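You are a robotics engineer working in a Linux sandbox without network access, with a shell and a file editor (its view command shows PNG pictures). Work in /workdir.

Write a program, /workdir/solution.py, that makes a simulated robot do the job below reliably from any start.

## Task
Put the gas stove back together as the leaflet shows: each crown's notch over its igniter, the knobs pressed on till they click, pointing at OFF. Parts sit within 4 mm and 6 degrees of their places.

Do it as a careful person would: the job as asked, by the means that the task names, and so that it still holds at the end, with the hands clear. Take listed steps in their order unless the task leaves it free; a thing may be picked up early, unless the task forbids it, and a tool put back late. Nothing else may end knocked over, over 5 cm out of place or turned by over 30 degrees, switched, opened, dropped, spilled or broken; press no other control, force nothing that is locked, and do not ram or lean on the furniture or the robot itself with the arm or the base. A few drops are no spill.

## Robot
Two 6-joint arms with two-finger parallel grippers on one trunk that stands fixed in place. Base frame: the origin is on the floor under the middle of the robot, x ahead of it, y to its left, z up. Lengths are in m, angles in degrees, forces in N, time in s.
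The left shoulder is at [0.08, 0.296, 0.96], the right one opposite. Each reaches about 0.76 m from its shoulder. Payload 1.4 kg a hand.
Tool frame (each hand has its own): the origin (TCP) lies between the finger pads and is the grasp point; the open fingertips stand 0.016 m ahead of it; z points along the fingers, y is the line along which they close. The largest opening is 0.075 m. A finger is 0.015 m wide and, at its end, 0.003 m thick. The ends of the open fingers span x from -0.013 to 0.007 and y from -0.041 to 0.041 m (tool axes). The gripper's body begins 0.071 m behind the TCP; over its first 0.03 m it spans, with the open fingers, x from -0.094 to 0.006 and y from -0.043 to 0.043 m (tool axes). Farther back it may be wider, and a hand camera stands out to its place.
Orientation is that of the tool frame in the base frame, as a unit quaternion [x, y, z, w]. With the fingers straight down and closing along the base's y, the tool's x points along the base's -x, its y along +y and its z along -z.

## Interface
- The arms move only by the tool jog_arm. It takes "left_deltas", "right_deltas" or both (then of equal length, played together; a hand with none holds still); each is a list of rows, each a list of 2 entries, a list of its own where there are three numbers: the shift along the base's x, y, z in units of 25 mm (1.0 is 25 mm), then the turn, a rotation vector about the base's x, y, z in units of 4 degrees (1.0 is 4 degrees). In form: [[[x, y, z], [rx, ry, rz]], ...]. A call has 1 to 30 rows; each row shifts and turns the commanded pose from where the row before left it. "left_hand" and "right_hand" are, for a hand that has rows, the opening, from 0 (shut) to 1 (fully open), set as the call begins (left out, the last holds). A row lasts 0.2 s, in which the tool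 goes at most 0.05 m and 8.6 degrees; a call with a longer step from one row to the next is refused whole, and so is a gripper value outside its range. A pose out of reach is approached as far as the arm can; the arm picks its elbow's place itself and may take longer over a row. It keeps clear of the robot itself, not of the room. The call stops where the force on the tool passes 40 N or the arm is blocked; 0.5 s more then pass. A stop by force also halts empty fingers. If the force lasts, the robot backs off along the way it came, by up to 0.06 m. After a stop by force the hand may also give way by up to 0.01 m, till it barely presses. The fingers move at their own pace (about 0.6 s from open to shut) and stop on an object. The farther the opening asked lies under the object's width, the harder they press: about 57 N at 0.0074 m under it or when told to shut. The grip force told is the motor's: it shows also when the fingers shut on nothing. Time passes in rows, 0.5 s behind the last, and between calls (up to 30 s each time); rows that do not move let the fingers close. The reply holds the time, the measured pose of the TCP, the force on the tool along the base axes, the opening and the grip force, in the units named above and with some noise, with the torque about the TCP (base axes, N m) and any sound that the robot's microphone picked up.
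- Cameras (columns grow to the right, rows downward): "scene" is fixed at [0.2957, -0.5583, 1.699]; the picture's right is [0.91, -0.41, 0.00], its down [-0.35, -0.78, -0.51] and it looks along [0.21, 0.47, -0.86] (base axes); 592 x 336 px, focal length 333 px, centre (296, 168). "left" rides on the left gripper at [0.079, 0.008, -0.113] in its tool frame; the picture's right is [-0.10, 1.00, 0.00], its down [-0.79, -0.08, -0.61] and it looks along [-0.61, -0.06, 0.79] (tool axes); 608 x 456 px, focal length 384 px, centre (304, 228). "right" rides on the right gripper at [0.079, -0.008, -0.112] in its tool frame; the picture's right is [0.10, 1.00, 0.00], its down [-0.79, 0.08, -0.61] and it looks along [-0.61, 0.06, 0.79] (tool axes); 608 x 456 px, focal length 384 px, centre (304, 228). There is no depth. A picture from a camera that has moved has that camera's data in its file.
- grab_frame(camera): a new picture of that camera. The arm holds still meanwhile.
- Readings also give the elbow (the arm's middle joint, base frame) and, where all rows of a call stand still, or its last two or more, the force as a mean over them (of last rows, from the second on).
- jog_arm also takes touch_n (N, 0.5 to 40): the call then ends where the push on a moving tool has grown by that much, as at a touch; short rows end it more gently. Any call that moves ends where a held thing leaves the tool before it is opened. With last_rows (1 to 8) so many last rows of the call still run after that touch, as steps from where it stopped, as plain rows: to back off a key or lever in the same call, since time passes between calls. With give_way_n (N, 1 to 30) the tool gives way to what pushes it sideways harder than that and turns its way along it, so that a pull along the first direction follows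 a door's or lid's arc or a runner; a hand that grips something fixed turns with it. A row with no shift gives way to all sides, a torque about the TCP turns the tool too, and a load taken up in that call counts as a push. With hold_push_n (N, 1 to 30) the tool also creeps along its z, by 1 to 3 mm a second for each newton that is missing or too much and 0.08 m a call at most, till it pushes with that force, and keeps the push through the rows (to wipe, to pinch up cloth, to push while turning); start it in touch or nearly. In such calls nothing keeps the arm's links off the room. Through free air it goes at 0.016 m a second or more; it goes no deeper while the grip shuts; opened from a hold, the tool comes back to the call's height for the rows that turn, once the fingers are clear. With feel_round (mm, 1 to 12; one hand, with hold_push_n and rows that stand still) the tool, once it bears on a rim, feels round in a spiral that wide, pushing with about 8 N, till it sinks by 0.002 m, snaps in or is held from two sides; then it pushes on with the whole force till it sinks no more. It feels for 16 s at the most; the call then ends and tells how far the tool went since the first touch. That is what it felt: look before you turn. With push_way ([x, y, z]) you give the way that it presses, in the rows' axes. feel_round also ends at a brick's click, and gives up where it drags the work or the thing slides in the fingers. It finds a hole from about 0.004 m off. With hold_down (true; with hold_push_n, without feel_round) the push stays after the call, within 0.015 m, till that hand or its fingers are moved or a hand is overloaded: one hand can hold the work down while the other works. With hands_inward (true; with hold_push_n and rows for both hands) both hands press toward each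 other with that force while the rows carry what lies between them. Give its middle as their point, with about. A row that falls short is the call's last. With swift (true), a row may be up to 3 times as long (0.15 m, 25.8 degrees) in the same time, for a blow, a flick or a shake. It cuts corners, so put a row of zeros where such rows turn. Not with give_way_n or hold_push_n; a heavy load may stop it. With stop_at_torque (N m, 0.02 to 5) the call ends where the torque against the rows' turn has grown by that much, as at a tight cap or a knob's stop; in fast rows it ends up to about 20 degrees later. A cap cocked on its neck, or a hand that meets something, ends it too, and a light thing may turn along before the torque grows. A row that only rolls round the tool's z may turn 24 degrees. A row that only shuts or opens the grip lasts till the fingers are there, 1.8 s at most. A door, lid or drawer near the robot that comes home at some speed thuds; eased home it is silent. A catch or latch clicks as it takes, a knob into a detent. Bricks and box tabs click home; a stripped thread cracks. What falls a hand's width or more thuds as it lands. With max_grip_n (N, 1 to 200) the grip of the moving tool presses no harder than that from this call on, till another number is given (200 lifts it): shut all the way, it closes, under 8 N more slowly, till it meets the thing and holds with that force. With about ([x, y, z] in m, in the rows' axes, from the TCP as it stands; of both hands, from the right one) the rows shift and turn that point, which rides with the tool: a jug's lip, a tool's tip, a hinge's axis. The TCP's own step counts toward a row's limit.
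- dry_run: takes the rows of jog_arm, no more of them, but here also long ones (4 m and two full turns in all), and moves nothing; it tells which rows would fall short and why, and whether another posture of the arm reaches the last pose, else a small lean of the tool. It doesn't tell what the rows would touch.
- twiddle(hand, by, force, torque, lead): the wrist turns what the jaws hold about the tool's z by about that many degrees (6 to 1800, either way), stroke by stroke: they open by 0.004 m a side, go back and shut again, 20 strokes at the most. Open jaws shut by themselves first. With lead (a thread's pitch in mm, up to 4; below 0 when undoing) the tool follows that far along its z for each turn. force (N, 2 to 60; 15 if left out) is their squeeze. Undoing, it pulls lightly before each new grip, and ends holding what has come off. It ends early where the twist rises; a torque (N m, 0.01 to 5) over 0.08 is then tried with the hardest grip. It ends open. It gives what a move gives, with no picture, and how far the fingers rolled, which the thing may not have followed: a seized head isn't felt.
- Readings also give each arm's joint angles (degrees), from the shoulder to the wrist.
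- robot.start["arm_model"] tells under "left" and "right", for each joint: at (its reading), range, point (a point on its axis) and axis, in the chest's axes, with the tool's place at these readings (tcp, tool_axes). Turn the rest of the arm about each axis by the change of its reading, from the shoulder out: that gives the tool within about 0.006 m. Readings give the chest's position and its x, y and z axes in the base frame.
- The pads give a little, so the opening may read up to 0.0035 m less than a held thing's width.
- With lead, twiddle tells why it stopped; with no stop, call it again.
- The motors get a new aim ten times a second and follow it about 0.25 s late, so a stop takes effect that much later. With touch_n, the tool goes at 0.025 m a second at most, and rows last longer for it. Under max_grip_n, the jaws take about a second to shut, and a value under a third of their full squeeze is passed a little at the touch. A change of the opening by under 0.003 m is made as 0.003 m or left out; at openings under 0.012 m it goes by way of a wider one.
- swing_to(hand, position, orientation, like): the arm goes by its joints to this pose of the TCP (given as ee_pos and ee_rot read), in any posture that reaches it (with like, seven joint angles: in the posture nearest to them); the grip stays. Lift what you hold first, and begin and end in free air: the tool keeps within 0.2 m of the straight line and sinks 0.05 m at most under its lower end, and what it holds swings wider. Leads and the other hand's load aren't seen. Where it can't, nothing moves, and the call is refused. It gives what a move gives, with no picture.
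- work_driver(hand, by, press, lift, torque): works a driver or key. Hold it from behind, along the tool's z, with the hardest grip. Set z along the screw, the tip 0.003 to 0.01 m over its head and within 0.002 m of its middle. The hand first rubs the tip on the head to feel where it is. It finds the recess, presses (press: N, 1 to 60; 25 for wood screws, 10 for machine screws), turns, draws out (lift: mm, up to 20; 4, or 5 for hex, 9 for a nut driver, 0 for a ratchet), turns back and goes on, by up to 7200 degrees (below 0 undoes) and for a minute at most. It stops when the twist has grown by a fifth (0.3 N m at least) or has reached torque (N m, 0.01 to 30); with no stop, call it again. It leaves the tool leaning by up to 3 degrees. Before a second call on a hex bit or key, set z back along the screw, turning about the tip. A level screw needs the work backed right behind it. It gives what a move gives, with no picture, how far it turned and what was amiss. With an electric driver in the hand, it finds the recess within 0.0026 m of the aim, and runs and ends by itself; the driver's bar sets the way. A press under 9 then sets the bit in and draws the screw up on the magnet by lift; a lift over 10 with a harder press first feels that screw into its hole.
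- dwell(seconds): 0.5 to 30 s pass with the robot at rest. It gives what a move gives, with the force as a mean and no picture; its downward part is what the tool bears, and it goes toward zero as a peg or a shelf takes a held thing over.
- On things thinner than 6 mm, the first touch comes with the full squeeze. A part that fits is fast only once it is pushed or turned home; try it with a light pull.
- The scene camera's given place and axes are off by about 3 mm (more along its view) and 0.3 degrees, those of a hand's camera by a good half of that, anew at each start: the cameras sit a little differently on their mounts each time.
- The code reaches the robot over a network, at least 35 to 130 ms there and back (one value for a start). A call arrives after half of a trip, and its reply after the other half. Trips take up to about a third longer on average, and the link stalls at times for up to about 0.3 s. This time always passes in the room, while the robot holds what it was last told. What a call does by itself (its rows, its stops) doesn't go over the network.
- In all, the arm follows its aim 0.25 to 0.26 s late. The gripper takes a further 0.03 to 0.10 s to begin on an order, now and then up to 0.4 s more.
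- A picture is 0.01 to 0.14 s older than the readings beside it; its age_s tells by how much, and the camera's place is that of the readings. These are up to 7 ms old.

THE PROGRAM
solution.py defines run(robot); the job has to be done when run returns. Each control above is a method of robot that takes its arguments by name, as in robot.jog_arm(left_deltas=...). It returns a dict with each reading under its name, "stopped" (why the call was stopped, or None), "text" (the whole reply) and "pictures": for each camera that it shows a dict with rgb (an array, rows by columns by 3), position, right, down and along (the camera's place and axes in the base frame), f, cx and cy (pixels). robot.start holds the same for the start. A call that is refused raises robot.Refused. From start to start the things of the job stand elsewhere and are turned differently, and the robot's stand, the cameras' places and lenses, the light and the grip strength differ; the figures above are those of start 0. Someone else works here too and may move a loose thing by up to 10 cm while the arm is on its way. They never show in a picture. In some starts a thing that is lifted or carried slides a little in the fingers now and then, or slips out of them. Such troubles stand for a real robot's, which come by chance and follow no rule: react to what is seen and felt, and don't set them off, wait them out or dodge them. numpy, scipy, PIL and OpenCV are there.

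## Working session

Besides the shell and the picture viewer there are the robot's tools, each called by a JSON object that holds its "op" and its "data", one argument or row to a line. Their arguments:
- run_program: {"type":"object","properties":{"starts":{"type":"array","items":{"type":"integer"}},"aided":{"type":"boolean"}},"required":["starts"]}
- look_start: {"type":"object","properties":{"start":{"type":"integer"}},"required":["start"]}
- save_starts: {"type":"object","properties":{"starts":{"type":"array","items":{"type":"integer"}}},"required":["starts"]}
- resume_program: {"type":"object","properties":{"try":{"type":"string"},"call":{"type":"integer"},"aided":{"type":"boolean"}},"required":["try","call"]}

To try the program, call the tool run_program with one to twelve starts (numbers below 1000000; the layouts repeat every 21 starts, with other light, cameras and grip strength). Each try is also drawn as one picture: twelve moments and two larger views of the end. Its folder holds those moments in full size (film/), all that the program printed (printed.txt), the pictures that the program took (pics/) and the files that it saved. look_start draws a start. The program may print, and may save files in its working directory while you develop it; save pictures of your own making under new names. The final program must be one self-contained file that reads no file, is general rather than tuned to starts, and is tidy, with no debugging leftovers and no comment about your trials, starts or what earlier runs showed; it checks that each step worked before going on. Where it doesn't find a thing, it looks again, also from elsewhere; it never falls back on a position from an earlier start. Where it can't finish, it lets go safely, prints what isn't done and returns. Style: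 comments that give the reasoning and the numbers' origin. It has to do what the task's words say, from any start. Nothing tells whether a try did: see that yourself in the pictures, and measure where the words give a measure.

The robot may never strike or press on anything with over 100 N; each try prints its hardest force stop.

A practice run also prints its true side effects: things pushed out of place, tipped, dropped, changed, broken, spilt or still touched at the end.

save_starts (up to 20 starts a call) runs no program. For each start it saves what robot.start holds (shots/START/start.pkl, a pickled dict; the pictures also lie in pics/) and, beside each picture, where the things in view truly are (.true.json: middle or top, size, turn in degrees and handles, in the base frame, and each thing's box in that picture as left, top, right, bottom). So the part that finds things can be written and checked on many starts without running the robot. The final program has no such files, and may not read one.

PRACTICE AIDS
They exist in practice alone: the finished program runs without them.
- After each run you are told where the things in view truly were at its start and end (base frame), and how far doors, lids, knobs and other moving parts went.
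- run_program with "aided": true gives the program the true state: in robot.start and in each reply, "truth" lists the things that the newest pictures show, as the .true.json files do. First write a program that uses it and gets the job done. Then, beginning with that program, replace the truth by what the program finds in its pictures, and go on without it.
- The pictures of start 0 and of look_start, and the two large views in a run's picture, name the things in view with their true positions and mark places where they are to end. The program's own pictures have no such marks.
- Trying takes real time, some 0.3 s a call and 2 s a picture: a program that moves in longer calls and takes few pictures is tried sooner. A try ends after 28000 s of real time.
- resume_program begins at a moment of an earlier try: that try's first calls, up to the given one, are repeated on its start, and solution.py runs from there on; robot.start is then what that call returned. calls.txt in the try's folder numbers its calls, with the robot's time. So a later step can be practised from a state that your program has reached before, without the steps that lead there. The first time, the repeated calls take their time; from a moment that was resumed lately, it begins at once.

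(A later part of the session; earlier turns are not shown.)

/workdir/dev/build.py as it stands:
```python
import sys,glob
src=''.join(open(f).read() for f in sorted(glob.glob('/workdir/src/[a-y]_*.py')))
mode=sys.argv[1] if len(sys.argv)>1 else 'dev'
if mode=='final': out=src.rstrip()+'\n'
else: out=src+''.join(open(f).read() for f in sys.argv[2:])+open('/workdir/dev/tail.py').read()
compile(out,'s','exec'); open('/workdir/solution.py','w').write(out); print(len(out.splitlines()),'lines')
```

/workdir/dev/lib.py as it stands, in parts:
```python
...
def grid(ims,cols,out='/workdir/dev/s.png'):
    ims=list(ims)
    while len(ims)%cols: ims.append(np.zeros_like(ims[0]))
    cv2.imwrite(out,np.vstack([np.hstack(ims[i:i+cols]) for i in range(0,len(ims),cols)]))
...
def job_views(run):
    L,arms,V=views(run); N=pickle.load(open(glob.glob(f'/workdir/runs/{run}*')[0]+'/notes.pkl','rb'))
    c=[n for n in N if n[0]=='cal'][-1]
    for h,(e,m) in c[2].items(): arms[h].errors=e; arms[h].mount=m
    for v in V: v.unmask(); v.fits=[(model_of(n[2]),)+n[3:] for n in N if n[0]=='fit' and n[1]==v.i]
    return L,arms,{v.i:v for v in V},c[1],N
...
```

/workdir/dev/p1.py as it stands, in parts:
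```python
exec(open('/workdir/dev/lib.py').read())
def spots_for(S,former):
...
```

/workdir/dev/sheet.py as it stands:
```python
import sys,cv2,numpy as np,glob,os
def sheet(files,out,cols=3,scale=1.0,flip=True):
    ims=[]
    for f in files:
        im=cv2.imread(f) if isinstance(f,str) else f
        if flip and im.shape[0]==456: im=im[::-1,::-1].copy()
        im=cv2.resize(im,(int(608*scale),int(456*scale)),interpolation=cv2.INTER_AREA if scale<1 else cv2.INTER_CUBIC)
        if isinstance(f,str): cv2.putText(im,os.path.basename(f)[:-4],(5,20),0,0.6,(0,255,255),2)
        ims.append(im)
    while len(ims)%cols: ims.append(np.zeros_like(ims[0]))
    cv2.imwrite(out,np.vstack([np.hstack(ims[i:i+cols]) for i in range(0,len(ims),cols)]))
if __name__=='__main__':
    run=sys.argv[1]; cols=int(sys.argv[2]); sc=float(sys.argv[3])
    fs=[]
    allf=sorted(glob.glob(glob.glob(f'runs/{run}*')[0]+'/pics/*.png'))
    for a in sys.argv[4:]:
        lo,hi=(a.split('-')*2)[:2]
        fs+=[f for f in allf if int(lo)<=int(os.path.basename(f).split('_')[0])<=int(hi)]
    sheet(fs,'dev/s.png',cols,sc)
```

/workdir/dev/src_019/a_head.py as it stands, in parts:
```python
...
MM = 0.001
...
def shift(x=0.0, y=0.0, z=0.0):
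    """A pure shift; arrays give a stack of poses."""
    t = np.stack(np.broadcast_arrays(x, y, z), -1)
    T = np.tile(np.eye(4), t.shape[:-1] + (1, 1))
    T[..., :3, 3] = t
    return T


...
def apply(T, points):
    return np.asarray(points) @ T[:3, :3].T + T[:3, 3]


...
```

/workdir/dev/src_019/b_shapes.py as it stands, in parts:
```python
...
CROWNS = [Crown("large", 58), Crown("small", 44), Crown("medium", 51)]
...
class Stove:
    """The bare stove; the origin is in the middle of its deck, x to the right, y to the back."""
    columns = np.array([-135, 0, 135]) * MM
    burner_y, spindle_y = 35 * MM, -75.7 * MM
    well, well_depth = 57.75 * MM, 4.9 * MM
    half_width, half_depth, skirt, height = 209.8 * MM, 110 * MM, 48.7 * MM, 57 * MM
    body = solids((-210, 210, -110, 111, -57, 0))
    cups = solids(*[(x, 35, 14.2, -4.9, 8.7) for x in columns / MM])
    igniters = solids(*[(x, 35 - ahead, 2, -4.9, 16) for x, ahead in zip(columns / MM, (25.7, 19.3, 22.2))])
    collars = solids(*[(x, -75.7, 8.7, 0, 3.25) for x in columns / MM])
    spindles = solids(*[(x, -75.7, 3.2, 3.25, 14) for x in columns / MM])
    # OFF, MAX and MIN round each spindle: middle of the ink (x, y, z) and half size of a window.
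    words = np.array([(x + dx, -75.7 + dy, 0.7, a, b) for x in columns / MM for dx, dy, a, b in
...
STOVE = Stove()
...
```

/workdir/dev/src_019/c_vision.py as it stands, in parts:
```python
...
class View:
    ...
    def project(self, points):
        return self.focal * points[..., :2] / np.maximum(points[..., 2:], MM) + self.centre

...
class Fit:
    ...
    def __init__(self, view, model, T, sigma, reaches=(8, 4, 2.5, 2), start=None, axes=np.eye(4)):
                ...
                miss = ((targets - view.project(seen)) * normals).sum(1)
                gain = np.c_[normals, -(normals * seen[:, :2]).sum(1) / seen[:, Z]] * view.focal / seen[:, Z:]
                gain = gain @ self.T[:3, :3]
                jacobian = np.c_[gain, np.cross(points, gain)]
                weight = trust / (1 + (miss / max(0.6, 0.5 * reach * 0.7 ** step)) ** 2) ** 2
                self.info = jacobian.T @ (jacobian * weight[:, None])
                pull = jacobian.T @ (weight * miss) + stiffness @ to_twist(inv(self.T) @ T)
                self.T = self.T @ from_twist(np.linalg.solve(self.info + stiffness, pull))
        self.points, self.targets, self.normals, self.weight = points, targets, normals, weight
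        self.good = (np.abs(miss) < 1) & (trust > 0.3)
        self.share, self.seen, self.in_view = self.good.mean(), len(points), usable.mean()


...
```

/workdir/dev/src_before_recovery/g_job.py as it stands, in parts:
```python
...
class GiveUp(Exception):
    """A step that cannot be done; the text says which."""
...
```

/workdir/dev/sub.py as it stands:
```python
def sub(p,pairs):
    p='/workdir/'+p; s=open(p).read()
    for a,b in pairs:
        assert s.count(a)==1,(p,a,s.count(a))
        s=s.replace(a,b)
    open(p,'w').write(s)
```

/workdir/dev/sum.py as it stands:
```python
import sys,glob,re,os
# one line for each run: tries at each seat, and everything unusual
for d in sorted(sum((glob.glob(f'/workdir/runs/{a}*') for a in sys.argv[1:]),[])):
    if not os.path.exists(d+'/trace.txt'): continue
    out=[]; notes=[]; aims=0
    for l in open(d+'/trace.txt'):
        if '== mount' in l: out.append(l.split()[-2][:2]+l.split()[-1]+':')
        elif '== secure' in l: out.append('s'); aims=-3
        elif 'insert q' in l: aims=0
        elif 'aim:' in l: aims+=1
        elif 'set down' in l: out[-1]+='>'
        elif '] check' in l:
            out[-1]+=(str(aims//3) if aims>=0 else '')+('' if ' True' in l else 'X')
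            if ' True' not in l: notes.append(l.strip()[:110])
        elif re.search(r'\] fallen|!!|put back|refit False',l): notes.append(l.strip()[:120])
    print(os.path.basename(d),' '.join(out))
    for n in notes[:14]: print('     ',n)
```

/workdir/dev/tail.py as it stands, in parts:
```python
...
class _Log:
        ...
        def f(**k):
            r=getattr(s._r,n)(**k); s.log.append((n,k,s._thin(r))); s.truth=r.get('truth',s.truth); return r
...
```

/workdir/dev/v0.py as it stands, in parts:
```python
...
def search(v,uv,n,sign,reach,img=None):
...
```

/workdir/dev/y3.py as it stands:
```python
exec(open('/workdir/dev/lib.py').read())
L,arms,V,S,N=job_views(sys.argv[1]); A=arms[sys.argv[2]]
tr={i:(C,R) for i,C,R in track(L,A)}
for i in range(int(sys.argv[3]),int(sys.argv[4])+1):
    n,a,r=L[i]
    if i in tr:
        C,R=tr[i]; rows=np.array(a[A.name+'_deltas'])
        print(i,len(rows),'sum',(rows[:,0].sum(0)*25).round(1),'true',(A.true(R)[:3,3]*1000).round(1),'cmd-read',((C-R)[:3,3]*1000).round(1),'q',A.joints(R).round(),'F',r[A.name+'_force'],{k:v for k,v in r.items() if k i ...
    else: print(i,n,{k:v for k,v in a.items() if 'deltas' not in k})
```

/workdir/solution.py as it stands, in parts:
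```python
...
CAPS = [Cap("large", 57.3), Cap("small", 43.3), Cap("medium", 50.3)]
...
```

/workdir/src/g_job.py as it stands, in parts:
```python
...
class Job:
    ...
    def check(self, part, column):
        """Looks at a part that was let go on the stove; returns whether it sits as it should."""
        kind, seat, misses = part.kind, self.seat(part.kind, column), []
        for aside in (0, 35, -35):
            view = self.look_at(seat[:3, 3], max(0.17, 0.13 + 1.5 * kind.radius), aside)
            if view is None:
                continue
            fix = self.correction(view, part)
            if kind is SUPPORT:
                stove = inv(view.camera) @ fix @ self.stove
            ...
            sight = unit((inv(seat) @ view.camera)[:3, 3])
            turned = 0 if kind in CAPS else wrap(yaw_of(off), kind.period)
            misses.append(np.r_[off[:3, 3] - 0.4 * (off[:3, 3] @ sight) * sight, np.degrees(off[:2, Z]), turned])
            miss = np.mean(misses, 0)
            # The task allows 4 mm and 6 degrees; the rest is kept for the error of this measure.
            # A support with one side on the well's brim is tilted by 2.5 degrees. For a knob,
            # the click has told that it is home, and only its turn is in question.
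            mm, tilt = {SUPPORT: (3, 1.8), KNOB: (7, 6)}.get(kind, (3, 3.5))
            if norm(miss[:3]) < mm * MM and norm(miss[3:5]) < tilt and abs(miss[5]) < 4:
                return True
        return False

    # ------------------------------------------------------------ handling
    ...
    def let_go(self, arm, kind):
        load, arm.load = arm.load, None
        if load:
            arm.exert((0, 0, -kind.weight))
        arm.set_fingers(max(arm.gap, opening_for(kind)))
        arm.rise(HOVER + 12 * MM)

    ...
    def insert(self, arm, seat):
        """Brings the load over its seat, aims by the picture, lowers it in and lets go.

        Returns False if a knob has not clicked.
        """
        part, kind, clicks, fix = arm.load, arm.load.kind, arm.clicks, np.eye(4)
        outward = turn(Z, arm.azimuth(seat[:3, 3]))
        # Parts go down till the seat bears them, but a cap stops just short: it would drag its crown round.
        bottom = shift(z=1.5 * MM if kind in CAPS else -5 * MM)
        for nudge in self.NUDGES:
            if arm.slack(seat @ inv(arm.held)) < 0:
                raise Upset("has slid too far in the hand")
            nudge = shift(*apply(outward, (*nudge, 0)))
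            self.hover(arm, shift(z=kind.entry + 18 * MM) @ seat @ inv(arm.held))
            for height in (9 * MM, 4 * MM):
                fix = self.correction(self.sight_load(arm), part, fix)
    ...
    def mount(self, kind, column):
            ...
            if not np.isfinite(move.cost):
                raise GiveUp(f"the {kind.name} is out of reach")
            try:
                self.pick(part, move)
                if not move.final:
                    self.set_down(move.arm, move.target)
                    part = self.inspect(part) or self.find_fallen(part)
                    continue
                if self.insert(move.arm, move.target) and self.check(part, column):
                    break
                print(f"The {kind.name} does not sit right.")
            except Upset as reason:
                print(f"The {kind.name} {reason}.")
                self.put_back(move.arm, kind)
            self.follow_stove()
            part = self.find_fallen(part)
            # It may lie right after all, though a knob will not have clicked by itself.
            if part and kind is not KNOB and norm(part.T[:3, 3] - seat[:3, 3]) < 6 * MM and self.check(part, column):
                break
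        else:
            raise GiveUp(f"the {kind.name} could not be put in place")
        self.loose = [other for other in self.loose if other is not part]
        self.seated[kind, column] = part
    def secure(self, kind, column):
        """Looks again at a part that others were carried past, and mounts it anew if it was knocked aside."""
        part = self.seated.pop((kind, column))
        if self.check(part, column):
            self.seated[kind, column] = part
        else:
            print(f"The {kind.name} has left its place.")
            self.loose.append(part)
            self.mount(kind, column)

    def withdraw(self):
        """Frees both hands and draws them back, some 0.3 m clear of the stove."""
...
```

```bash
cd /workdir; python3 dev/sum.py 021; for r in 8 12; do echo "--- $r"; grep -n "secure\|check\|!! \|\] fallen\|\] pick " runs/021_start$r/trace.txt | cut -d: -f2- | cut -c1-135 | head -48; done
```

```text
021_start12 cr0:1 cr2:>1 cr1:1 sX cr0:1 s ca0:1 ca2:1 ca1:1 s sX ca2:1 su0:2 su2:1 su1:>1 sX su0:1 s kn0:1 kn2:1 kn1:1
      [218] check large crown False (0.5 -0.3 -0.4 | 0.2 0.1 -0.3) aimed (0.5 -0.3 -0.2 | 0.2 0.1 -0.3)
      [231] fallen large crown (607.6 6.9 799.3 | 0.2 -0.1 -91.0) -> (608.4 7.7 803.5 | 0.9 0.4 -91.1)
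      [413] check medium cap False (-0.7 -1.6 0.1 | 0.3 -0.6 69.9) aimed (-0.7 -1.8 0.2 | 0.3 -0.4 69.9)
      [425] fallen medium cap (602.1 -262.7 816.0 | -0.2 -0.6 -20.9) -> (603.8 -263.7 816.3 | -0.3 -1.2 -21.6)
      [667] check pan support False (-0.1 -0.8 -0.1 | -0.2 0.3 -179.9) aimed (-0.1 -0.4 -0.5 | 0.1 0.4 -180.0)
      [680] fallen pan support (607.1 7.5 797.9 | -0.0 -0.3 89.4) -> (607.9 8.9 802.3 | -0.4 -0.9 88.9)
      [871]   refit False 0.29 (0.0 0.0 0.0 | 0.0 0.0 -0.0)
021_start8 cr0:1 cr2:1 cr1:1 sX cr0:1 s ca0:1 ca2:1 ca1:1 s sX ca2:1 su0:2 su2:1 su1:>2 sX su0:1 s kn0:1 kn2:>2 kn1:>1
      [156]   refit False 0.81 (0.0 0.0 0.0 | -0.0 0.0 -0.0)
      [185] check large crown False (-1.4 -0.4 -0.6 | 0.1 0.1 0.4) aimed (-0.4 -0.3 -0.4 | -0.0 -0.1 -0.2)
      [201] fallen large crown (674.3 53.3 798.9 | 0.1 -0.0 -91.1) -> (674.7 52.6 797.2 | 0.2 0.1 -91.2)
      [387] check medium cap False (1.0 -0.8 0.0 | 0.0 -0.2 90.2) aimed (1.0 -1.2 0.2 | 0.0 -0.3 90.2)
      [399] fallen medium cap (666.2 -218.5 815.7 | -0.1 -0.2 -1.2) -> (668.3 -218.7 815.5 | -0.2 -0.3 -1.4)
      [672] check pan support False (-0.8 -0.5 -0.3 | 0.3 -0.4 179.7) aimed (-0.7 0.1 -0.9 | 0.5 0.4 -180.0)
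      [688] fallen pan support (674.2 52.7 797.4 | -0.1 -0.3 88.3) -> (683.3 49.7 791.3 | 0.5 -0.1 89.1)
      [911]   refit False 0.20 (0.0 0.0 0.0 | -0.0 0.0 0.0)
--- 8
[46] pick left lean 50 (414.5 40.5 745.6 | -0.0 -0.0 -121.4) clarity 1.81 cost 8 askew -0 q [-31.  33. 133. -34.  15.  13.]
[85] check large crown True (-0.4 -0.3 -0.4 | -0.0 -0.1 -0.2) aimed (0.6 -0.3 2.1 | 0.5 -0.4 -0.2)
[88] pick right lean 40 (488.4 -334.2 745.6 | -0.0 -0.0 -109.1) clarity 0.92 cost 6 askew -0 q [ -4.  31. 127. -18.   4.   4.]
[136] check medium crown True (-0.4 -0.7 0.0 | 0.3 -0.2 -0.7) aimed (1.2 -1.1 3.2 | 0.2 -0.2 -0.0)
[138] pick right lean 45 (486.9 -540.5 745.6 | -0.0 -0.0 -108.6) clarity 1.00 cost 7 askew 0 q [-36.  41. 109.  -9. -25. -28.]
[183] check small crown True (-0.2 -1.1 -0.1 | -0.1 -0.1 -0.7) aimed (-0.2 -1.2 3.4 | -0.1 -0.2 -0.4)
[183] == secure large crown 0
[185] check large crown False (-1.4 -0.4 -0.6 | 0.1 0.1 0.4) aimed (-0.4 -0.3 -0.4 | -0.0 -0.1 -0.2)
[201] fallen large crown (674.3 53.3 798.9 | 0.1 -0.0 -91.1) -> (674.7 52.6 797.2 | 0.2 0.1 -91.2)
[201] pick left lean 50 (674.7 52.6 797.2 | 0.2 0.1 -91.2) clarity 1.21 cost 9 askew -0 q [-22.  64.  56.  10.  -1.  -0.]
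[253] check large crown True (-0.5 -0.3 -0.4 | 0.1 -0.0 0.3) aimed (-0.4 -0.1 0.5 | 0.1 0.1 1.0)
[253] == secure medium crown 2
[256] check medium crown True (-0.4 -0.9 -0.0 | 0.0 0.1 -0.7) aimed (-0.4 -0.7 0.0 | 0.3 -0.2 -0.7)
[258] pick left lean 50 (447.8 -134.4 745.6 | 0.0 0.0 5.3) clarity 0.00 cost 8 askew -0 q [-41.  57.  80.   2.  32.  32.]
[298] check large cap True (-1.5 -1.5 -0.3 | -0.0 0.3 159.8) aimed (-0.7 -3.6 0.4 | -0.3 -0.3 159.7)
[302] pick right lean 40 (434.9 -226.5 745.6 | 0.0 0.0 -1.6) clarity 0.00 cost 7 askew 0 q [ 12.  25. 139. -24.   2.   3.]
[343] check medium cap True (1.0 -1.2 0.2 | 0.0 -0.3 90.2) aimed (0.3 -2.2 1.0 | 1.1 -0.7 90.2)
[345] pick right lean 50 (428.9 -457.8 745.6 | 0.0 0.0 5.6) clarity 0.00 cost 7 askew 0 q [-33.  30. 138. -31. -28. -27.]
[383] check small cap True (0.1 -1.1 -0.1 | -0.0 -0.3 109.8) aimed (0.7 -1.4 0.7 | 0.9 -0.6 109.8)
[383] == secure large cap 0
[385] check large cap True (-1.9 -1.0 -0.4 | 0.2 -0.3 159.8) aimed (-1.5 -1.5 -0.3 | -0.0 0.3 159.8)
[385] == secure medium cap 2
[387] check medium cap False (1.0 -0.8 0.0 | 0.0 -0.2 90.2) aimed (1.0 -1.2 0.2 | 0.0 -0.3 90.2)
[399] fallen medium cap (666.2 -218.5 815.7 | -0.1 -0.2 -1.2) -> (668.3 -218.7 815.5 | -0.2 -0.3 -1.4)
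[399] pick right lean 45 (668.3 -218.7 815.5 | -0.2 -0.3 -1.4) clarity 0.00 cost 7 askew 0 q [ 8. 52. 71. 12. -1. -1.]
[441] check medium cap True (0.8 -1.0 -0.1 | 0.3 -0.3 90.2) aimed (0.3 -0.6 1.1 | 2.2 -1.7 90.2)
[444] pick left lean 50 (497.4 235.4 745.6 | 0.0 0.0 64.8) clarity 0.00 cost 7 askew -0 q [ -1.  24. 138. -30.  18.  16.]
[505] check pan support True (-0.7 0.1 -0.9 | 0.5 0.4 -180.0) aimed (-0.5 -1.1 1.8 | -0.1 -0.7 -179.9)
[508] pick right lean 45 (629.6 -534.4 745.6 | 0.0 0.0 22.1) clarity 0.00 cost 7 askew 0 q [-32.  63.  57.  29. -35. -44.]
[559] check pan support True (0.8 -0.6 -0.6 | 0.2 0.1 90.2) aimed (1.5 -1.2 -0.1 | -0.2 0.2 89.9)
[562] pick left lean 40 (679.3 270.8 745.6 | 0.0 0.0 52.1) clarity 0.00 cost 22 askew 0 q [ 4. 62. 58. 28. 25. 34.]
[596] pick right lean 50 (496.9 236.0 745.6 | 0.0 0.0 67.9) clarity 0.00 cost 9 askew 0 q [ 47.  68.  52.  11. -16. -14.]
[670] check pan support True (0.8 -0.2 -0.7 | 0.3 -0.0 90.5) aimed (0.2 -1.0 0.3 | -0.4 0.1 89.9)
[670] == secure pan support 0
[672] check pan support False (-0.8 -0.5 -0.3 | 0.3 -0.4 179.7) aimed (-0.7 0.1 -0.9 | 0.5 0.4 -180.0)
[688] fallen pan support (674.2 52.7 797.4 | -0.1 -0.3 88.3) -> (683.3 49.7 791.3 | 0.5 -0.1 89.1)
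[688] pick left lean 50 (683.3 49.7 791.3 | 0.5 -0.1 89.1) clarity 0.00 cost 8 askew -0 q [-27.  60.  58.  16. -20. -17.]
[737] check pan support True (-0.8 -0.8 -0.6 | -0.2 -0.2 179.6) aimed (-0.8 -1.9 3.1 | -0.3 -0.5 -179.5)
[737] == secure pan support 2
[740] check pan support True (0.9 -0.3 -0.6 | 0.7 -0.3 90.2) aimed (0.8 -0.6 -0.6 | 0.2 0.1 90.2)
[743] pick left lean 30 (529.5 352.8 745.6 | 0.0 0.0 3.4) clarity 2.68 cost 7 askew 0 q [  1.  56.  69.  56. -30. -93.]
[798] check knob True (1.1 0.8 -1.3 | 0.2 -0.3 -1.1) aimed (-0.4 2.1 -1.0 | 0.6 0.0 -0.4)
[800] pick left lean 0 (421.7 126.6 745.6 | 0.0 0.0 91.6) clarity 2.74 cost 15 askew 0 q [-23.  49.  83.  48.  -0. -25.]
[830] pick right lean 25 (417.8 40.2 745.6 | 0.0 0.0 7.4) clarity 1.88 cost 6 askew -0 q [ 41.  53.  76.  37. -21. -54.]
[913] check knob True (-1.0 -0.2 0.1 | 0.1 0.3 0.3) aimed (-0.5 1.6 -0.2 | 0.9 0.2 -0.0)
[915] pick right lean 0 (410.4 -370.9 745.6 | 0.0 0.0 86.0) clarity 2.31 cost 17 askew 0 q [-11.  42.  97.  41.  -0.  -7.]
[955] pick right lean 25 (440.4 -325.5 745.6 | 0.0 0.0 -7.8) clarity 2.77 cost 7 askew -0 q [ -8.  37. 104.  39. -25. -91.]
[1014] check knob True (-0.7 -0.0 -0.6 | 0.2 0.1 0.7) aimed (0.6 0.4 -0.6 | 0.7 0.2 0.4)
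--- 12
[48] pick right lean 45 (378.7 44.6 745.9 | 0.0 0.0 -11.2) clarity 0.64 cost 7 askew 0 q [ 38.  40. 110.  -2. -33. -40.]
[90] check large crown True (0.5 -0.3 -0.2 | 0.2 0.1 -0.3) aimed (-0.3 0.0 4.2 | -0.2 0.1 -0.0)
[92] pick right lean 0 (388.1 -369.2 745.9 | 0.0 0.0 91.0) clarity 0.72 cost 15 askew -0 q [-17.  36. 108.  36.   0.  42.]
[122] pick right lean 25 (382.9 -77.7 745.9 | -0.0 -0.0 -121.0) clarity 0.76 cost 6 askew -0 q [ 38.  34. 111.  22.  21.  57.]
[163] check medium crown True (0.7 -0.7 0.1 | 0.1 -0.1 -0.1) aimed (0.3 -1.5 1.4 | -0.2 -0.1 -0.2)
[165] pick right lean 35 (496.9 -485.8 745.9 | 0.0 0.0 -51.9) clarity 0.89 cost 6 askew -0 q [-29.  45.  94.  20. -29. -52.]
[216] check small crown True (-0.5 -1.4 0.3 | -0.0 -0.1 0.7) aimed (0.7 -1.7 3.1 | -0.5 -0.2 -0.0)
[216] == secure large crown 0
[218] check large crown False (0.5 -0.3 -0.4 | 0.2 0.1 -0.3) aimed (0.5 -0.3 -0.2 | 0.2 0.1 -0.3)
[231] fallen large crown (607.6 6.9 799.3 | 0.2 -0.1 -91.0) -> (608.4 7.7 803.5 | 0.9 0.4 -91.1)
[231] pick left lean 45 (608.4 7.7 803.5 | 0.9 0.4 -91.1) clarity 1.01 cost 7 askew -0 q [-28.  56.  67.  13.   2.   3.]
[281] check large crown True (-1.2 0.3 0.1 | 0.1 0.1 -0.1) aimed (-1.1 -0.9 0.5 | -0.6 0.4 -0.3)
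[281] == secure medium crown 2
[285] check medium crown True (0.8 -0.7 0.1 | 0.2 -0.1 -0.2) aimed (0.7 -0.7 0.1 | 0.1 -0.1 -0.1)
[287] pick right lean 45 (395.4 -154.9 745.9 | 0.0 0.0 1.9) clarity 0.00 cost 7 askew -0 q [ 14.  24. 143. -26. -25. -28.]
[322] check large cap True (1.4 -2.4 -0.2 | 0.4 -0.1 69.7) aimed (1.2 -0.4 3.8 | 1.1 0.2 69.7)
[324] pick right lean 30 (489.4 -396.7 745.9 | 0.0 0.0 -0.0) clarity 0.00 cost 6 askew -0 q [-16.  38. 108.  10. -17. -32.]
[365] check medium cap True (-0.7 -1.8 0.2 | 0.3 -0.4 69.9) aimed (0.3 -2.2 1.3 | 1.6 -0.2 69.9)
[367] pick right lean 35 (394.6 -466.4 745.9 | 0.0 0.0 0.0) clarity 0.00 cost 6 askew -0 q [-26.  24. 136. -15.   2.   3.]
[409] check small cap True (0.1 -1.4 0.3 | 0.2 -0.2 139.9) aimed (0.7 -1.2 0.8 | 0.7 -0.6 139.9)
[409] == secure large cap 0
[411] check large cap True (1.3 -2.5 -0.2 | 0.3 -0.1 69.7) aimed (1.4 -2.4 -0.2 | 0.4 -0.1 69.7)
[411] == secure medium cap 2
[413] check medium cap False (-0.7 -1.6 0.1 | 0.3 -0.6 69.9) aimed (-0.7 -1.8 0.2 | 0.3 -0.4 69.9)
[425] fallen medium cap (602.1 -262.7 816.0 | -0.2 -0.6 -20.9) -> (603.8 -263.7 816.3 | -0.3 -1.2 -21.6)
[425] pick right lean 30 (603.8 -263.7 816.3 | -0.3 -1.2 -21.6) clarity 0.00 cost 6 askew 0 q [ 4. 47. 73. 29. -2. -4.]
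[467] check medium cap True (-0.9 -1.9 0.1 | 0.5 -0.5 59.8) aimed (0.4 -1.9 1.6 | 1.7 -1.2 59.8)
[472] pick left lean 40 (456.9 186.6 745.9 | 0.0 0.0 82.0) clarity 0.00 cost 7 askew 0 q [-19.  19. 137. -16.  -7.  -8.]
[534] check pan support True (-0.1 -0.4 -0.5 | 0.1 0.4 -180.0) aimed (-0.8 -1.1 0.8 | -0.7 -0.6 -179.9)
[537] pick right lean 30 (632.6 -430.6 745.9 | 0.0 0.0 -0.3) clarity 0.00 cost 6 askew 0 q [-15.  56.  67.  28.  -7. -13.]
[580] check pan support True (-0.6 0.3 -0.3 | 0.1 0.0 90.3) aimed (-0.1 -0.9 0.8 | -0.6 0.6 90.3)
[583] pick left lean 35 (661.6 237.6 745.9 | 0.0 0.0 31.4) clarity 0.00 cost 21 askew 0 q [-12.  63.  54.  36. -23. -38.]
[616] pick right lean 40 (460.5 188.1 745.9 | 0.0 0.0 68.7) clarity 0.00 cost 8 askew 0 q [ 47.  59.  64.  18. -14. -17.]
[665] check pan support True (1.2 -0.8 -0.5 | 0.3 0.1 90.1) aimed (0.5 -1.4 0.7 | -0.5 0.3 90.0)
[665] == secure pan support 0
[667] check pan support False (-0.1 -0.8 -0.1 | -0.2 0.3 -179.9) aimed (-0.1 -0.4 -0.5 | 0.1 0.4 -180.0)
[680] fallen pan support (607.1 7.5 797.9 | -0.0 -0.3 89.4) -> (607.9 8.9 802.3 | -0.4 -0.9 88.9)
[680] pick left lean 45 (607.9 8.9 802.3 | -0.4 -0.9 88.9) clarity 0.00 cost 7 askew 0 q [-34.  50.  71.  19. -23. -24.]
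[730] check pan support True (-1.0 0.6 -0.5 | -0.2 -0.5 179.7) aimed (-0.6 -1.1 0.6 | -0.1 -0.6 -180.0)
[730] == secure pan support 2
[733] check pan support True (-0.5 0.2 -0.2 | 0.2 0.1 90.4) aimed (-0.6 0.3 -0.3 | 0.1 0.0 90.3)
[736] pick left lean 25 (345.1 142.9 745.9 | -0.0 -0.0 -102.4) clarity 2.77 cost 5 askew -0 q [-31.  20. 136.   1.  -8. -17.]
[794] check knob True (0.2 0.3 -0.7 | -0.3 0.0 -0.4) aimed (-2.0 1.7 -0.0 | 1.0 0.1 -0.3)
[797] pick right lean 0 (403.4 -248.5 745.9 | -0.0 -0.0 -170.2) clarity 2.79 cost 5 askew 0 q [  1.  33. 113.  34.   0.  81.]
[850] check knob True (-0.1 -0.2 -0.8 | 0.3 0.3 0.5) aimed (1.4 0.3 -1.9 | 1.1 0.2 -0.2)
[853] pick left lean 50 (524.8 296.7 745.9 | 0.0 0.0 -17.3) clarity 2.77 cost 12 askew -0 q [-14.  52.  85.  39. -50. -84.]
[905] check knob True (-0.4 -0.4 -0.2 | 0.2 0.0 1.5) aimed (-0.8 1.4 0.2 | 2.4 -0.0 0.6)
```

```bash
cd /workdir; awk '/== mount large cap/,/== mount medium cap/' runs/021_start12/trace.txt | cut -c1-140 | tail -19; cat > dev/y9.py <<'EOF'
exec(open('/workdir/dev/lib.py').read())
L,arms,V,S,N=job_views(sys.argv[1]); col=int(sys.argv[2]); K=CROWNS[col]; ims=[]
for i in map(int,sys.argv[3].split(',')):
    v=V[min(V,key=lambda k:abs(k-i-.1))]; st=[f for f in v.fits if f[0] is STOVE]
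    if not st: continue
    T=st[-1][2]@shift(STOVE.columns[col],*K.seat); c=v.project(apply(T,[[0,-K.radius,.016]]))[0]; k=T[2,3]/v.focal*300/0.06
    M=np.array([[-k,0,150+k*c[0]],[0,-k,150+k*c[1]]]); im=cv2.warpAffine((255*(v.rgb[:,:,::-1]/255)**.6).astype(np.uint8),M,(300,300),flags=cv2.INTER_CUBIC)
    cv2.putText(im,str(v.i),(4,16),0,0.55,(0,255,0),2); ims.append(im)
grid(ims,4)
EOF
grep "  stove" runs/021_start12/trace.txt | awk -F'[][]' '$2>=281 && $2<=735{printf "%s,",$2}'
```

```text
[302]   refit True 0.87 (-0.4 0.2 -0.6 | -0.2 0.6 0.2)
[302] picked (-0.6 0.0 -0.2 | -0.0 0.6 0.1) gap 0.0565
[302] insert q [29. 56. 63. 15.  1. -0.]
[304]   refit True 0.89 (0.3 0.1 -0.0 | 0.0 -0.0 -0.1)
[304]   stove 0.73 74 (-2.5 -0.7 4.6 | 0.3 0.7 -0.1)
[304]   aim: part off (0.9 -6.1 18.7 | -1.5 0.6 0.5)
[306]   lower -5.4 calls 2 (0.1 -0.5 -5.4 | -0.4 0.2 0.0) F [ 3.2  1.  -2.1]
[307]   refit True 0.80 (-0.4 0.6 -0.3 | 0.2 0.2 0.3)
[307]   stove 0.83 75 (-2.8 -1.1 5.5 | 0.3 0.6 -0.1)
[307]   aim: part off (-0.9 -0.4 8.3 | 0.1 0.3 0.3)
[307]   lower -1.7 calls 0 (0.6 -0.2 -1.7 | -0.0 0.3 0.3) F [ 3.2  1.  -2.1]
[316]   lower 2.6 calls 9 (-0.1 -0.4 2.6 | 0.0 0.1 0.0) F [ 2.4  1.9 -2.1]
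[317]   refit True 0.61 (0.8 -0.0 -0.4 | 1.0 -0.5 -0.4)
[317]   aim: part off (-1.0 -0.9 3.8 | 0.3 -1.0 -0.3)
[320]   rise (-2.3 -1.4 33.3 | -0.3 0.8 0.1)
[322]   stove 0.89 81 (-0.7 1.3 4.6 | 0.2 0.7 -0.2)
[322]   refit True 0.93 (-1.9 -0.9 -3.9 | -0.6 0.1 0.0)
[322] check large cap True (1.4 -2.4 -0.2 | 0.4 -0.1 69.7) aimed (1.2 -0.4 3.8 | 1.1 0.2 69.7)
[322] == mount medium cap 2
281,285,304,307,322,342,346,365,388,395,409,411,413,447,452,467,493,497,509,515,534,555,561,580,637,647,665,667,699,707,730,733,
```

```bash
cd /workdir; export OMP_NUM_THREADS=1; timeout 200 python3 dev/y9.py 021_start12 0 281,307,322,411,497,534,667,730; timeout 100 python3 dev/y3.py 021_start12 right 306 321 | cut -c1-150
```

```text
306 4 sum [-0.9  1.4 -0. ] true [600.8   6.6 852.4] cmd-read [ 6.2  6.1 15.5] q [30. 56. 62. 16. -1.  2.] F [3.2, 1.0, -2.1] {}
307 grab_frame {'camera': 'right'}
308 4 sum [-0.4  0.1 -2.7] true [600.4   7.2 850.8] cmd-read [ 6.2  5.6 14.4] q [30. 56. 63. 15. -1.  2.] F [2.5, 2.0, -2.2] {}
309 4 sum [-0.2 -0.3 -2.1] true [600.9   7.4 850.8] cmd-read [ 5.5  5.1 12.2] q [30. 56. 63. 15. -1.  2.] F [3.2, 0.8, -1.4] {}
310 4 sum [-0.5 -0.4 -2.1] true [600.2   7.1 846.9] cmd-read [ 5.7  4.9 14. ] q [30. 56. 64. 13. -1.  3.] F [3.7, 1.4, -2.6] {}
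311 4 sum [-0.  -0.2 -1.2] true [600.    7.3 846.7] cmd-read [ 5.9  4.5 13. ] q [30. 56. 64. 14. -1.  2.] F [0.2, -0.1, -1.6] {}
312 4 sum [ 0.1 -0.4 -1.2] true [600.3   6.9 846.6] cmd-read [ 5.7  4.6 11.9] q [30. 56. 64. 13. -1.  2.] F [-0.9, -1.0, -1.6] {}
313 4 sum [-0.1 -0.1 -1.2] true [600.2   7.  846.6] cmd-read [ 5.7  4.4 10.7] q [30. 56. 64. 13. -1.  2.] F [1.2, 0.4, -1.7] {}
314 4 sum [-0.  -0.2 -1.5] true [600.5   6.7 846.9] cmd-read [5.4 4.5 9.1] q [30. 56. 63. 14. -1.  2.] F [-1.1, -0.2, -1.2] {}
315 4 sum [-0.2  0.  -2. ] true [600.3   6.6 846.2] cmd-read [5.4 4.7 7.8] q [30. 56. 64. 13. -1.  2.] F [1.6, 0.2, -0.1] {}
316 4 sum [ 0.  -0.   7.7] true [600.1   6.4 848.2] cmd-read [ 5.6  4.9 13.5] q [30. 56. 63. 14. -1.  2.] F [2.4, 1.9, -2.1] {}
317 grab_frame {'camera': 'right'}
318 3 sum [ -7.7  -4.5 -14.7] true [599.3   4.5 844.2] cmd-read [-1.3  2.3  2.9] q [30. 56. 64. 14. -1.  2.] F [-7.8, -4.3, -2.0] {}
319 4 sum [0. 0. 0.] true [598.4   5.7 844.6] cmd-read [-0.4  1.1  2.5] q [30. 56. 64. 14. -1.  2.] F [3.4, 1.6, -1.0] {}
320 7 sum [ 0.1  0.1 37. ] true [596.1   4.3 877.9] cmd-read [1.9 2.4 6.2] q [30. 54. 60. 21. -1.  2.] F [-1.0, 0.1, -1.3] {}
321 9 sum [ -4.8  -5.2 -20.9] true [592.5   1.2 867.6] cmd-read [ 0.9  0.4 -3.4] q [29. 63. 39. 40. -2.  2.] F [3.6, 3.2, 0.4] {}
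```

View /workdir/dev/s.png

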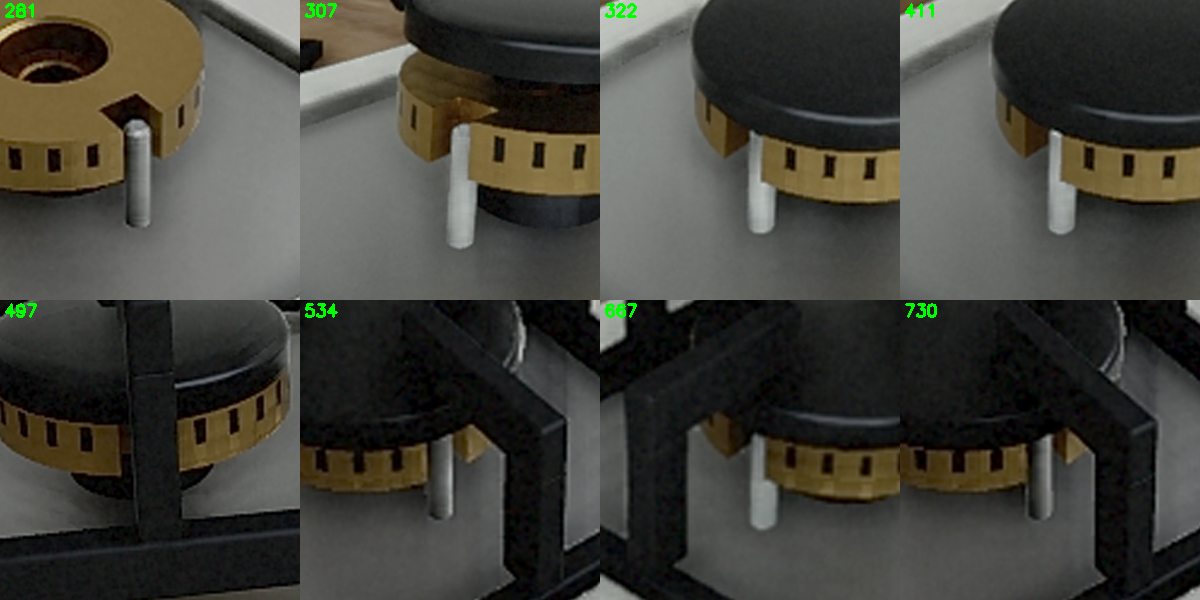

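```bash
cd /workdir; python3 - <<'EOF'
exec(open('/workdir/dev/sub.py').read())
sub('src/g_job.py',[
('''        load, arm.load = arm.load, None
        if load:
            arm.exert''','''        """Hands the weight over, opens and rises. A cap is just let fall: pushed down, it would drag its crown round."""
        load, arm.load = arm.load, None
        if load and kind not in CAPS:
            arm.exert'''),
('''but a cap stops just short: it would drag its crown round.''','''but a cap stops just short of its crown.'''),
('''        """Looks at a part that was let go on the stove; returns whether it sits as it should."""''',
 '''        """Looks at a part that was let go on the stove; if it sits as it should, counts it as seated and returns True."""'''),
('''abs(miss[5]) < 4:
                return True''','''abs(miss[5]) < 4:
                self.loose = [other for other in self.loose if other is not part]
                self.seated[kind, column] = part
                return True'''),
('''and self.check(part, column):
                    break
                print''','''and self.check(part, column):
                    return
                print'''),
('''and self.check(part, column):
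                break
        else:
            raise GiveUp(f"the {kind.name} could not be put in place")
        self.loose = [other for other in self.loose if other is not part]
        self.seated[kind, column] = part
''','''and self.check(part, column):
                return
        raise GiveUp(f"the {kind.name} could not be put in place")
'''),
('''        if self.check(part, column):
            self.seated[kind, column] = part
        else:
            print(f"The {kind.name} has left its place.")
            self.loose.append(part)
            self.mount''','''        self.loose.append(part)
        if not self.check(part, column):
            print(f"The {kind.name} has left its place.")
            self.mount'''),
])
EOF
python3 dev/build.py final; python3 -m pyflakes solution.py 2>&1 | head; awk 'length>125{print FILENAME": "FNR": "length}' solution.py | wc -l; awk '{if(length>m)m=length}END{print m}' solution.py
python3 - <<'EOF'
import ast,re,collections
s=open('/workdir/solution.py').read(); t=ast.parse(s)
words=collections.Counter(re.findall(r'[A-Za-z_]\w*',re.sub(r'#.*','',s)))
names=set()
for n in ast.walk(t):
    if isinstance(n,(ast.FunctionDef,ast.ClassDef)): names.add(n.name)
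    if isinstance(n,ast.Name) and isinstance(n.ctx,ast.Store): names.add(n.id)
    if isinstance(n,ast.Attribute) and isinstance(n.ctx,ast.Store): names.add(n.attr)
    if isinstance(n,ast.arg): names.add(n.arg)
print('once:',[n for n in names if words[n]==1])
loads={n.attr for n in ast.walk(t) if isinstance(n,ast.Attribute) and isinstance(n.ctx,ast.Load)}
print('attrs never read:',{n.attr for n in ast.walk(t) if isinstance(n,ast.Attribute) and isinstance(n.ctx,ast.Store)}-loads)
print([l.strip() for l in s.splitlines() if re.search(r'\b(trial|run [0-9]|start [0-9]|open\(|pickle|debug|earlier)',l)])
EOF
```

```text
1579 lines
python3.13: No module named pyflakes
10
138
once: ['run', 'spindle_y']
attrs never read: {'normals', 'points', 'targets'}
[]
```

```bash
cd /workdir; python3 - <<'EOF'
exec(open('/workdir/dev/sub.py').read())
sub('src/b_shapes.py',[("    burner_y, spindle_y = 35 * MM, -75.7 * MM\n","    burner_y = 35 * MM\n")])
sub('src/c_vision.py',[('''        self.points, self.targets, self.normals, self.weight = points, targets, normals, weight
        self.good = (np.abs(miss) < 1) & (trust > 0.3)
        self.share, self.seen, self.in_view = self.good.mean(), len(points), usable.mean()
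''','''        self.share = np.mean((np.abs(miss) < 1) & (trust > 0.3))
        self.seen, self.in_view = len(points), usable.mean()
''')])
EOF
awk 'length>120{print FILENAME":"FNR": "$0}' src/*.py
```

```text
src/b_shapes.py:144:         notch = [line((-w, back, top), (w, back, top), 3, 0)] + [line((x, mouth, top), (x, back, top), 3, 0) for x in (-w, w)]
src/b_shapes.py:183:         one = [(-b, b, a, b, 0, self.frame), (-w, w, a, b, 0, self.height), (-w, w, self.reach, b, self.under, self.height)]
src/b_shapes.py:284:             edges = np.vstack([line(*place(ends), int(norm(ends[1] - ends[0]) / (2.5 * MM)), 1, 0) for ends in self.STRETCHES])
src/c_vision.py:85:             return np.where(contrast[:, None] == 0, norm(slope, axis=2) / np.sqrt(3), slope @ [0.2, 0.5, 0.3] * contrast[:, None])
src/c_vision.py:177:             for (u, v), n, contrast in zip((pixels[near] + reach).round().astype(int), np.float32(normals[near]), edges[near, 6]):
src/c_vision.py:222:     tried = [slider.best(kind, back @ place @ rest @ turn(Z, yaw)) for place in places for rest in rests for yaw in yaws]
src/c_vision.py:267:             correlate = lambda image, part: cv2.filter2D(np.float32(image), -1, np.float32(part), borderType=cv2.BORDER_CONSTANT)
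src/c_vision.py:279:                                for half in (kind.inner - MM, kind.outer + MM) for a, b in rectangle(-half, half, -half, half)])
src/d_arm.py:57:         bend = np.arccos(np.clip((out ** 2 + up ** 2 - UPPER_ARM ** 2 - FOREARM ** 2) / (2 * UPPER_ARM * FOREARM), -1, 1))
src/d_arm.py:58:         shoulder = np.degrees(np.arctan2(out, up) - np.arctan2(FOREARM * np.sin(bend), UPPER_ARM + FOREARM * np.cos(bend)))
src/d_arm.py:132:             rows[:len(turns)] = np.stack([np.diff(path[:, :3, 3], axis=0) / 0.025, turns.as_rotvec(degrees=True) / 4], 1)
src/f_plan.py:26:         return np.vstack([np.linspace(a, b, 2 + int(norm(b - a) / (8 * MM)))[1:] for a, b in zip(outline, np.roll(outline, 1, 0))])
src/f_plan.py:30:     camera = apply(arm.mount, [np.array([x, y, z]) * MM for x in (-18, -6, 6, 18) for y, z in ((-18, 3), (-18, -11), (-18, -25), (0, 3))])
src/f_plan.py:37:         return np.vstack([line((*a, 0), (*b, 0), 12, 0, -0.08) for a, b in rectangle(*[-kind.outer, kind.outer] * 2)])[:, :3]
src/f_plan.py:51:         things = [(self.TRUNK, np.eye(4)), (STOVE.body + STOVE.cups + STOVE.igniters + STOVE.spindles + self.LEAFLET, stove)]
src/f_plan.py:59:         return np.clip(((points[..., :2] - self.ORIGIN) / self.CELL).round(), 0, np.array(self.SHAPE[::-1]) - 1).astype(np.int32)
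src/g_job.py:164:             for T in overhead.candidates(kind) + [upright(part.T, self.table) for part in self.loose if part.kind is kind]:
src/g_job.py:173:             plain = T[Z, 3] > 0.1 and norm(T[:3, 3]) < 0.4 and view.clear(view.project(apply(T, part_points(old.kind)))).all()
src/g_job.py:186:         return [part for part in self.loose if any(new.kind is part.kind and new.apart(part) < 15 * MM for new in found)]
src/g_job.py:192:         """Looks at a part on the table from nearby, from other sides if need be; returns it as it stands now, or None."""
src/g_job.py:236:         row = [self.stove @ shift(x, -STOVE.half_depth - SUPPORT.radius - 13 * MM) for x in np.arange(-0.35, 0.36, 0.05)]
src/g_job.py:275:         """Looks at a part that was let go on the stove; if it sits as it should, counts it as seated and returns True."""
src/g_job.py:337:         """Hands the weight over, opens and rises. A cap is just let fall: pushed down, it would drag its crown round."""
src/g_job.py:472:                    for column, place in enumerate(("left", "middle", "right")) if (kinds[column], column) not in job.seated]
```

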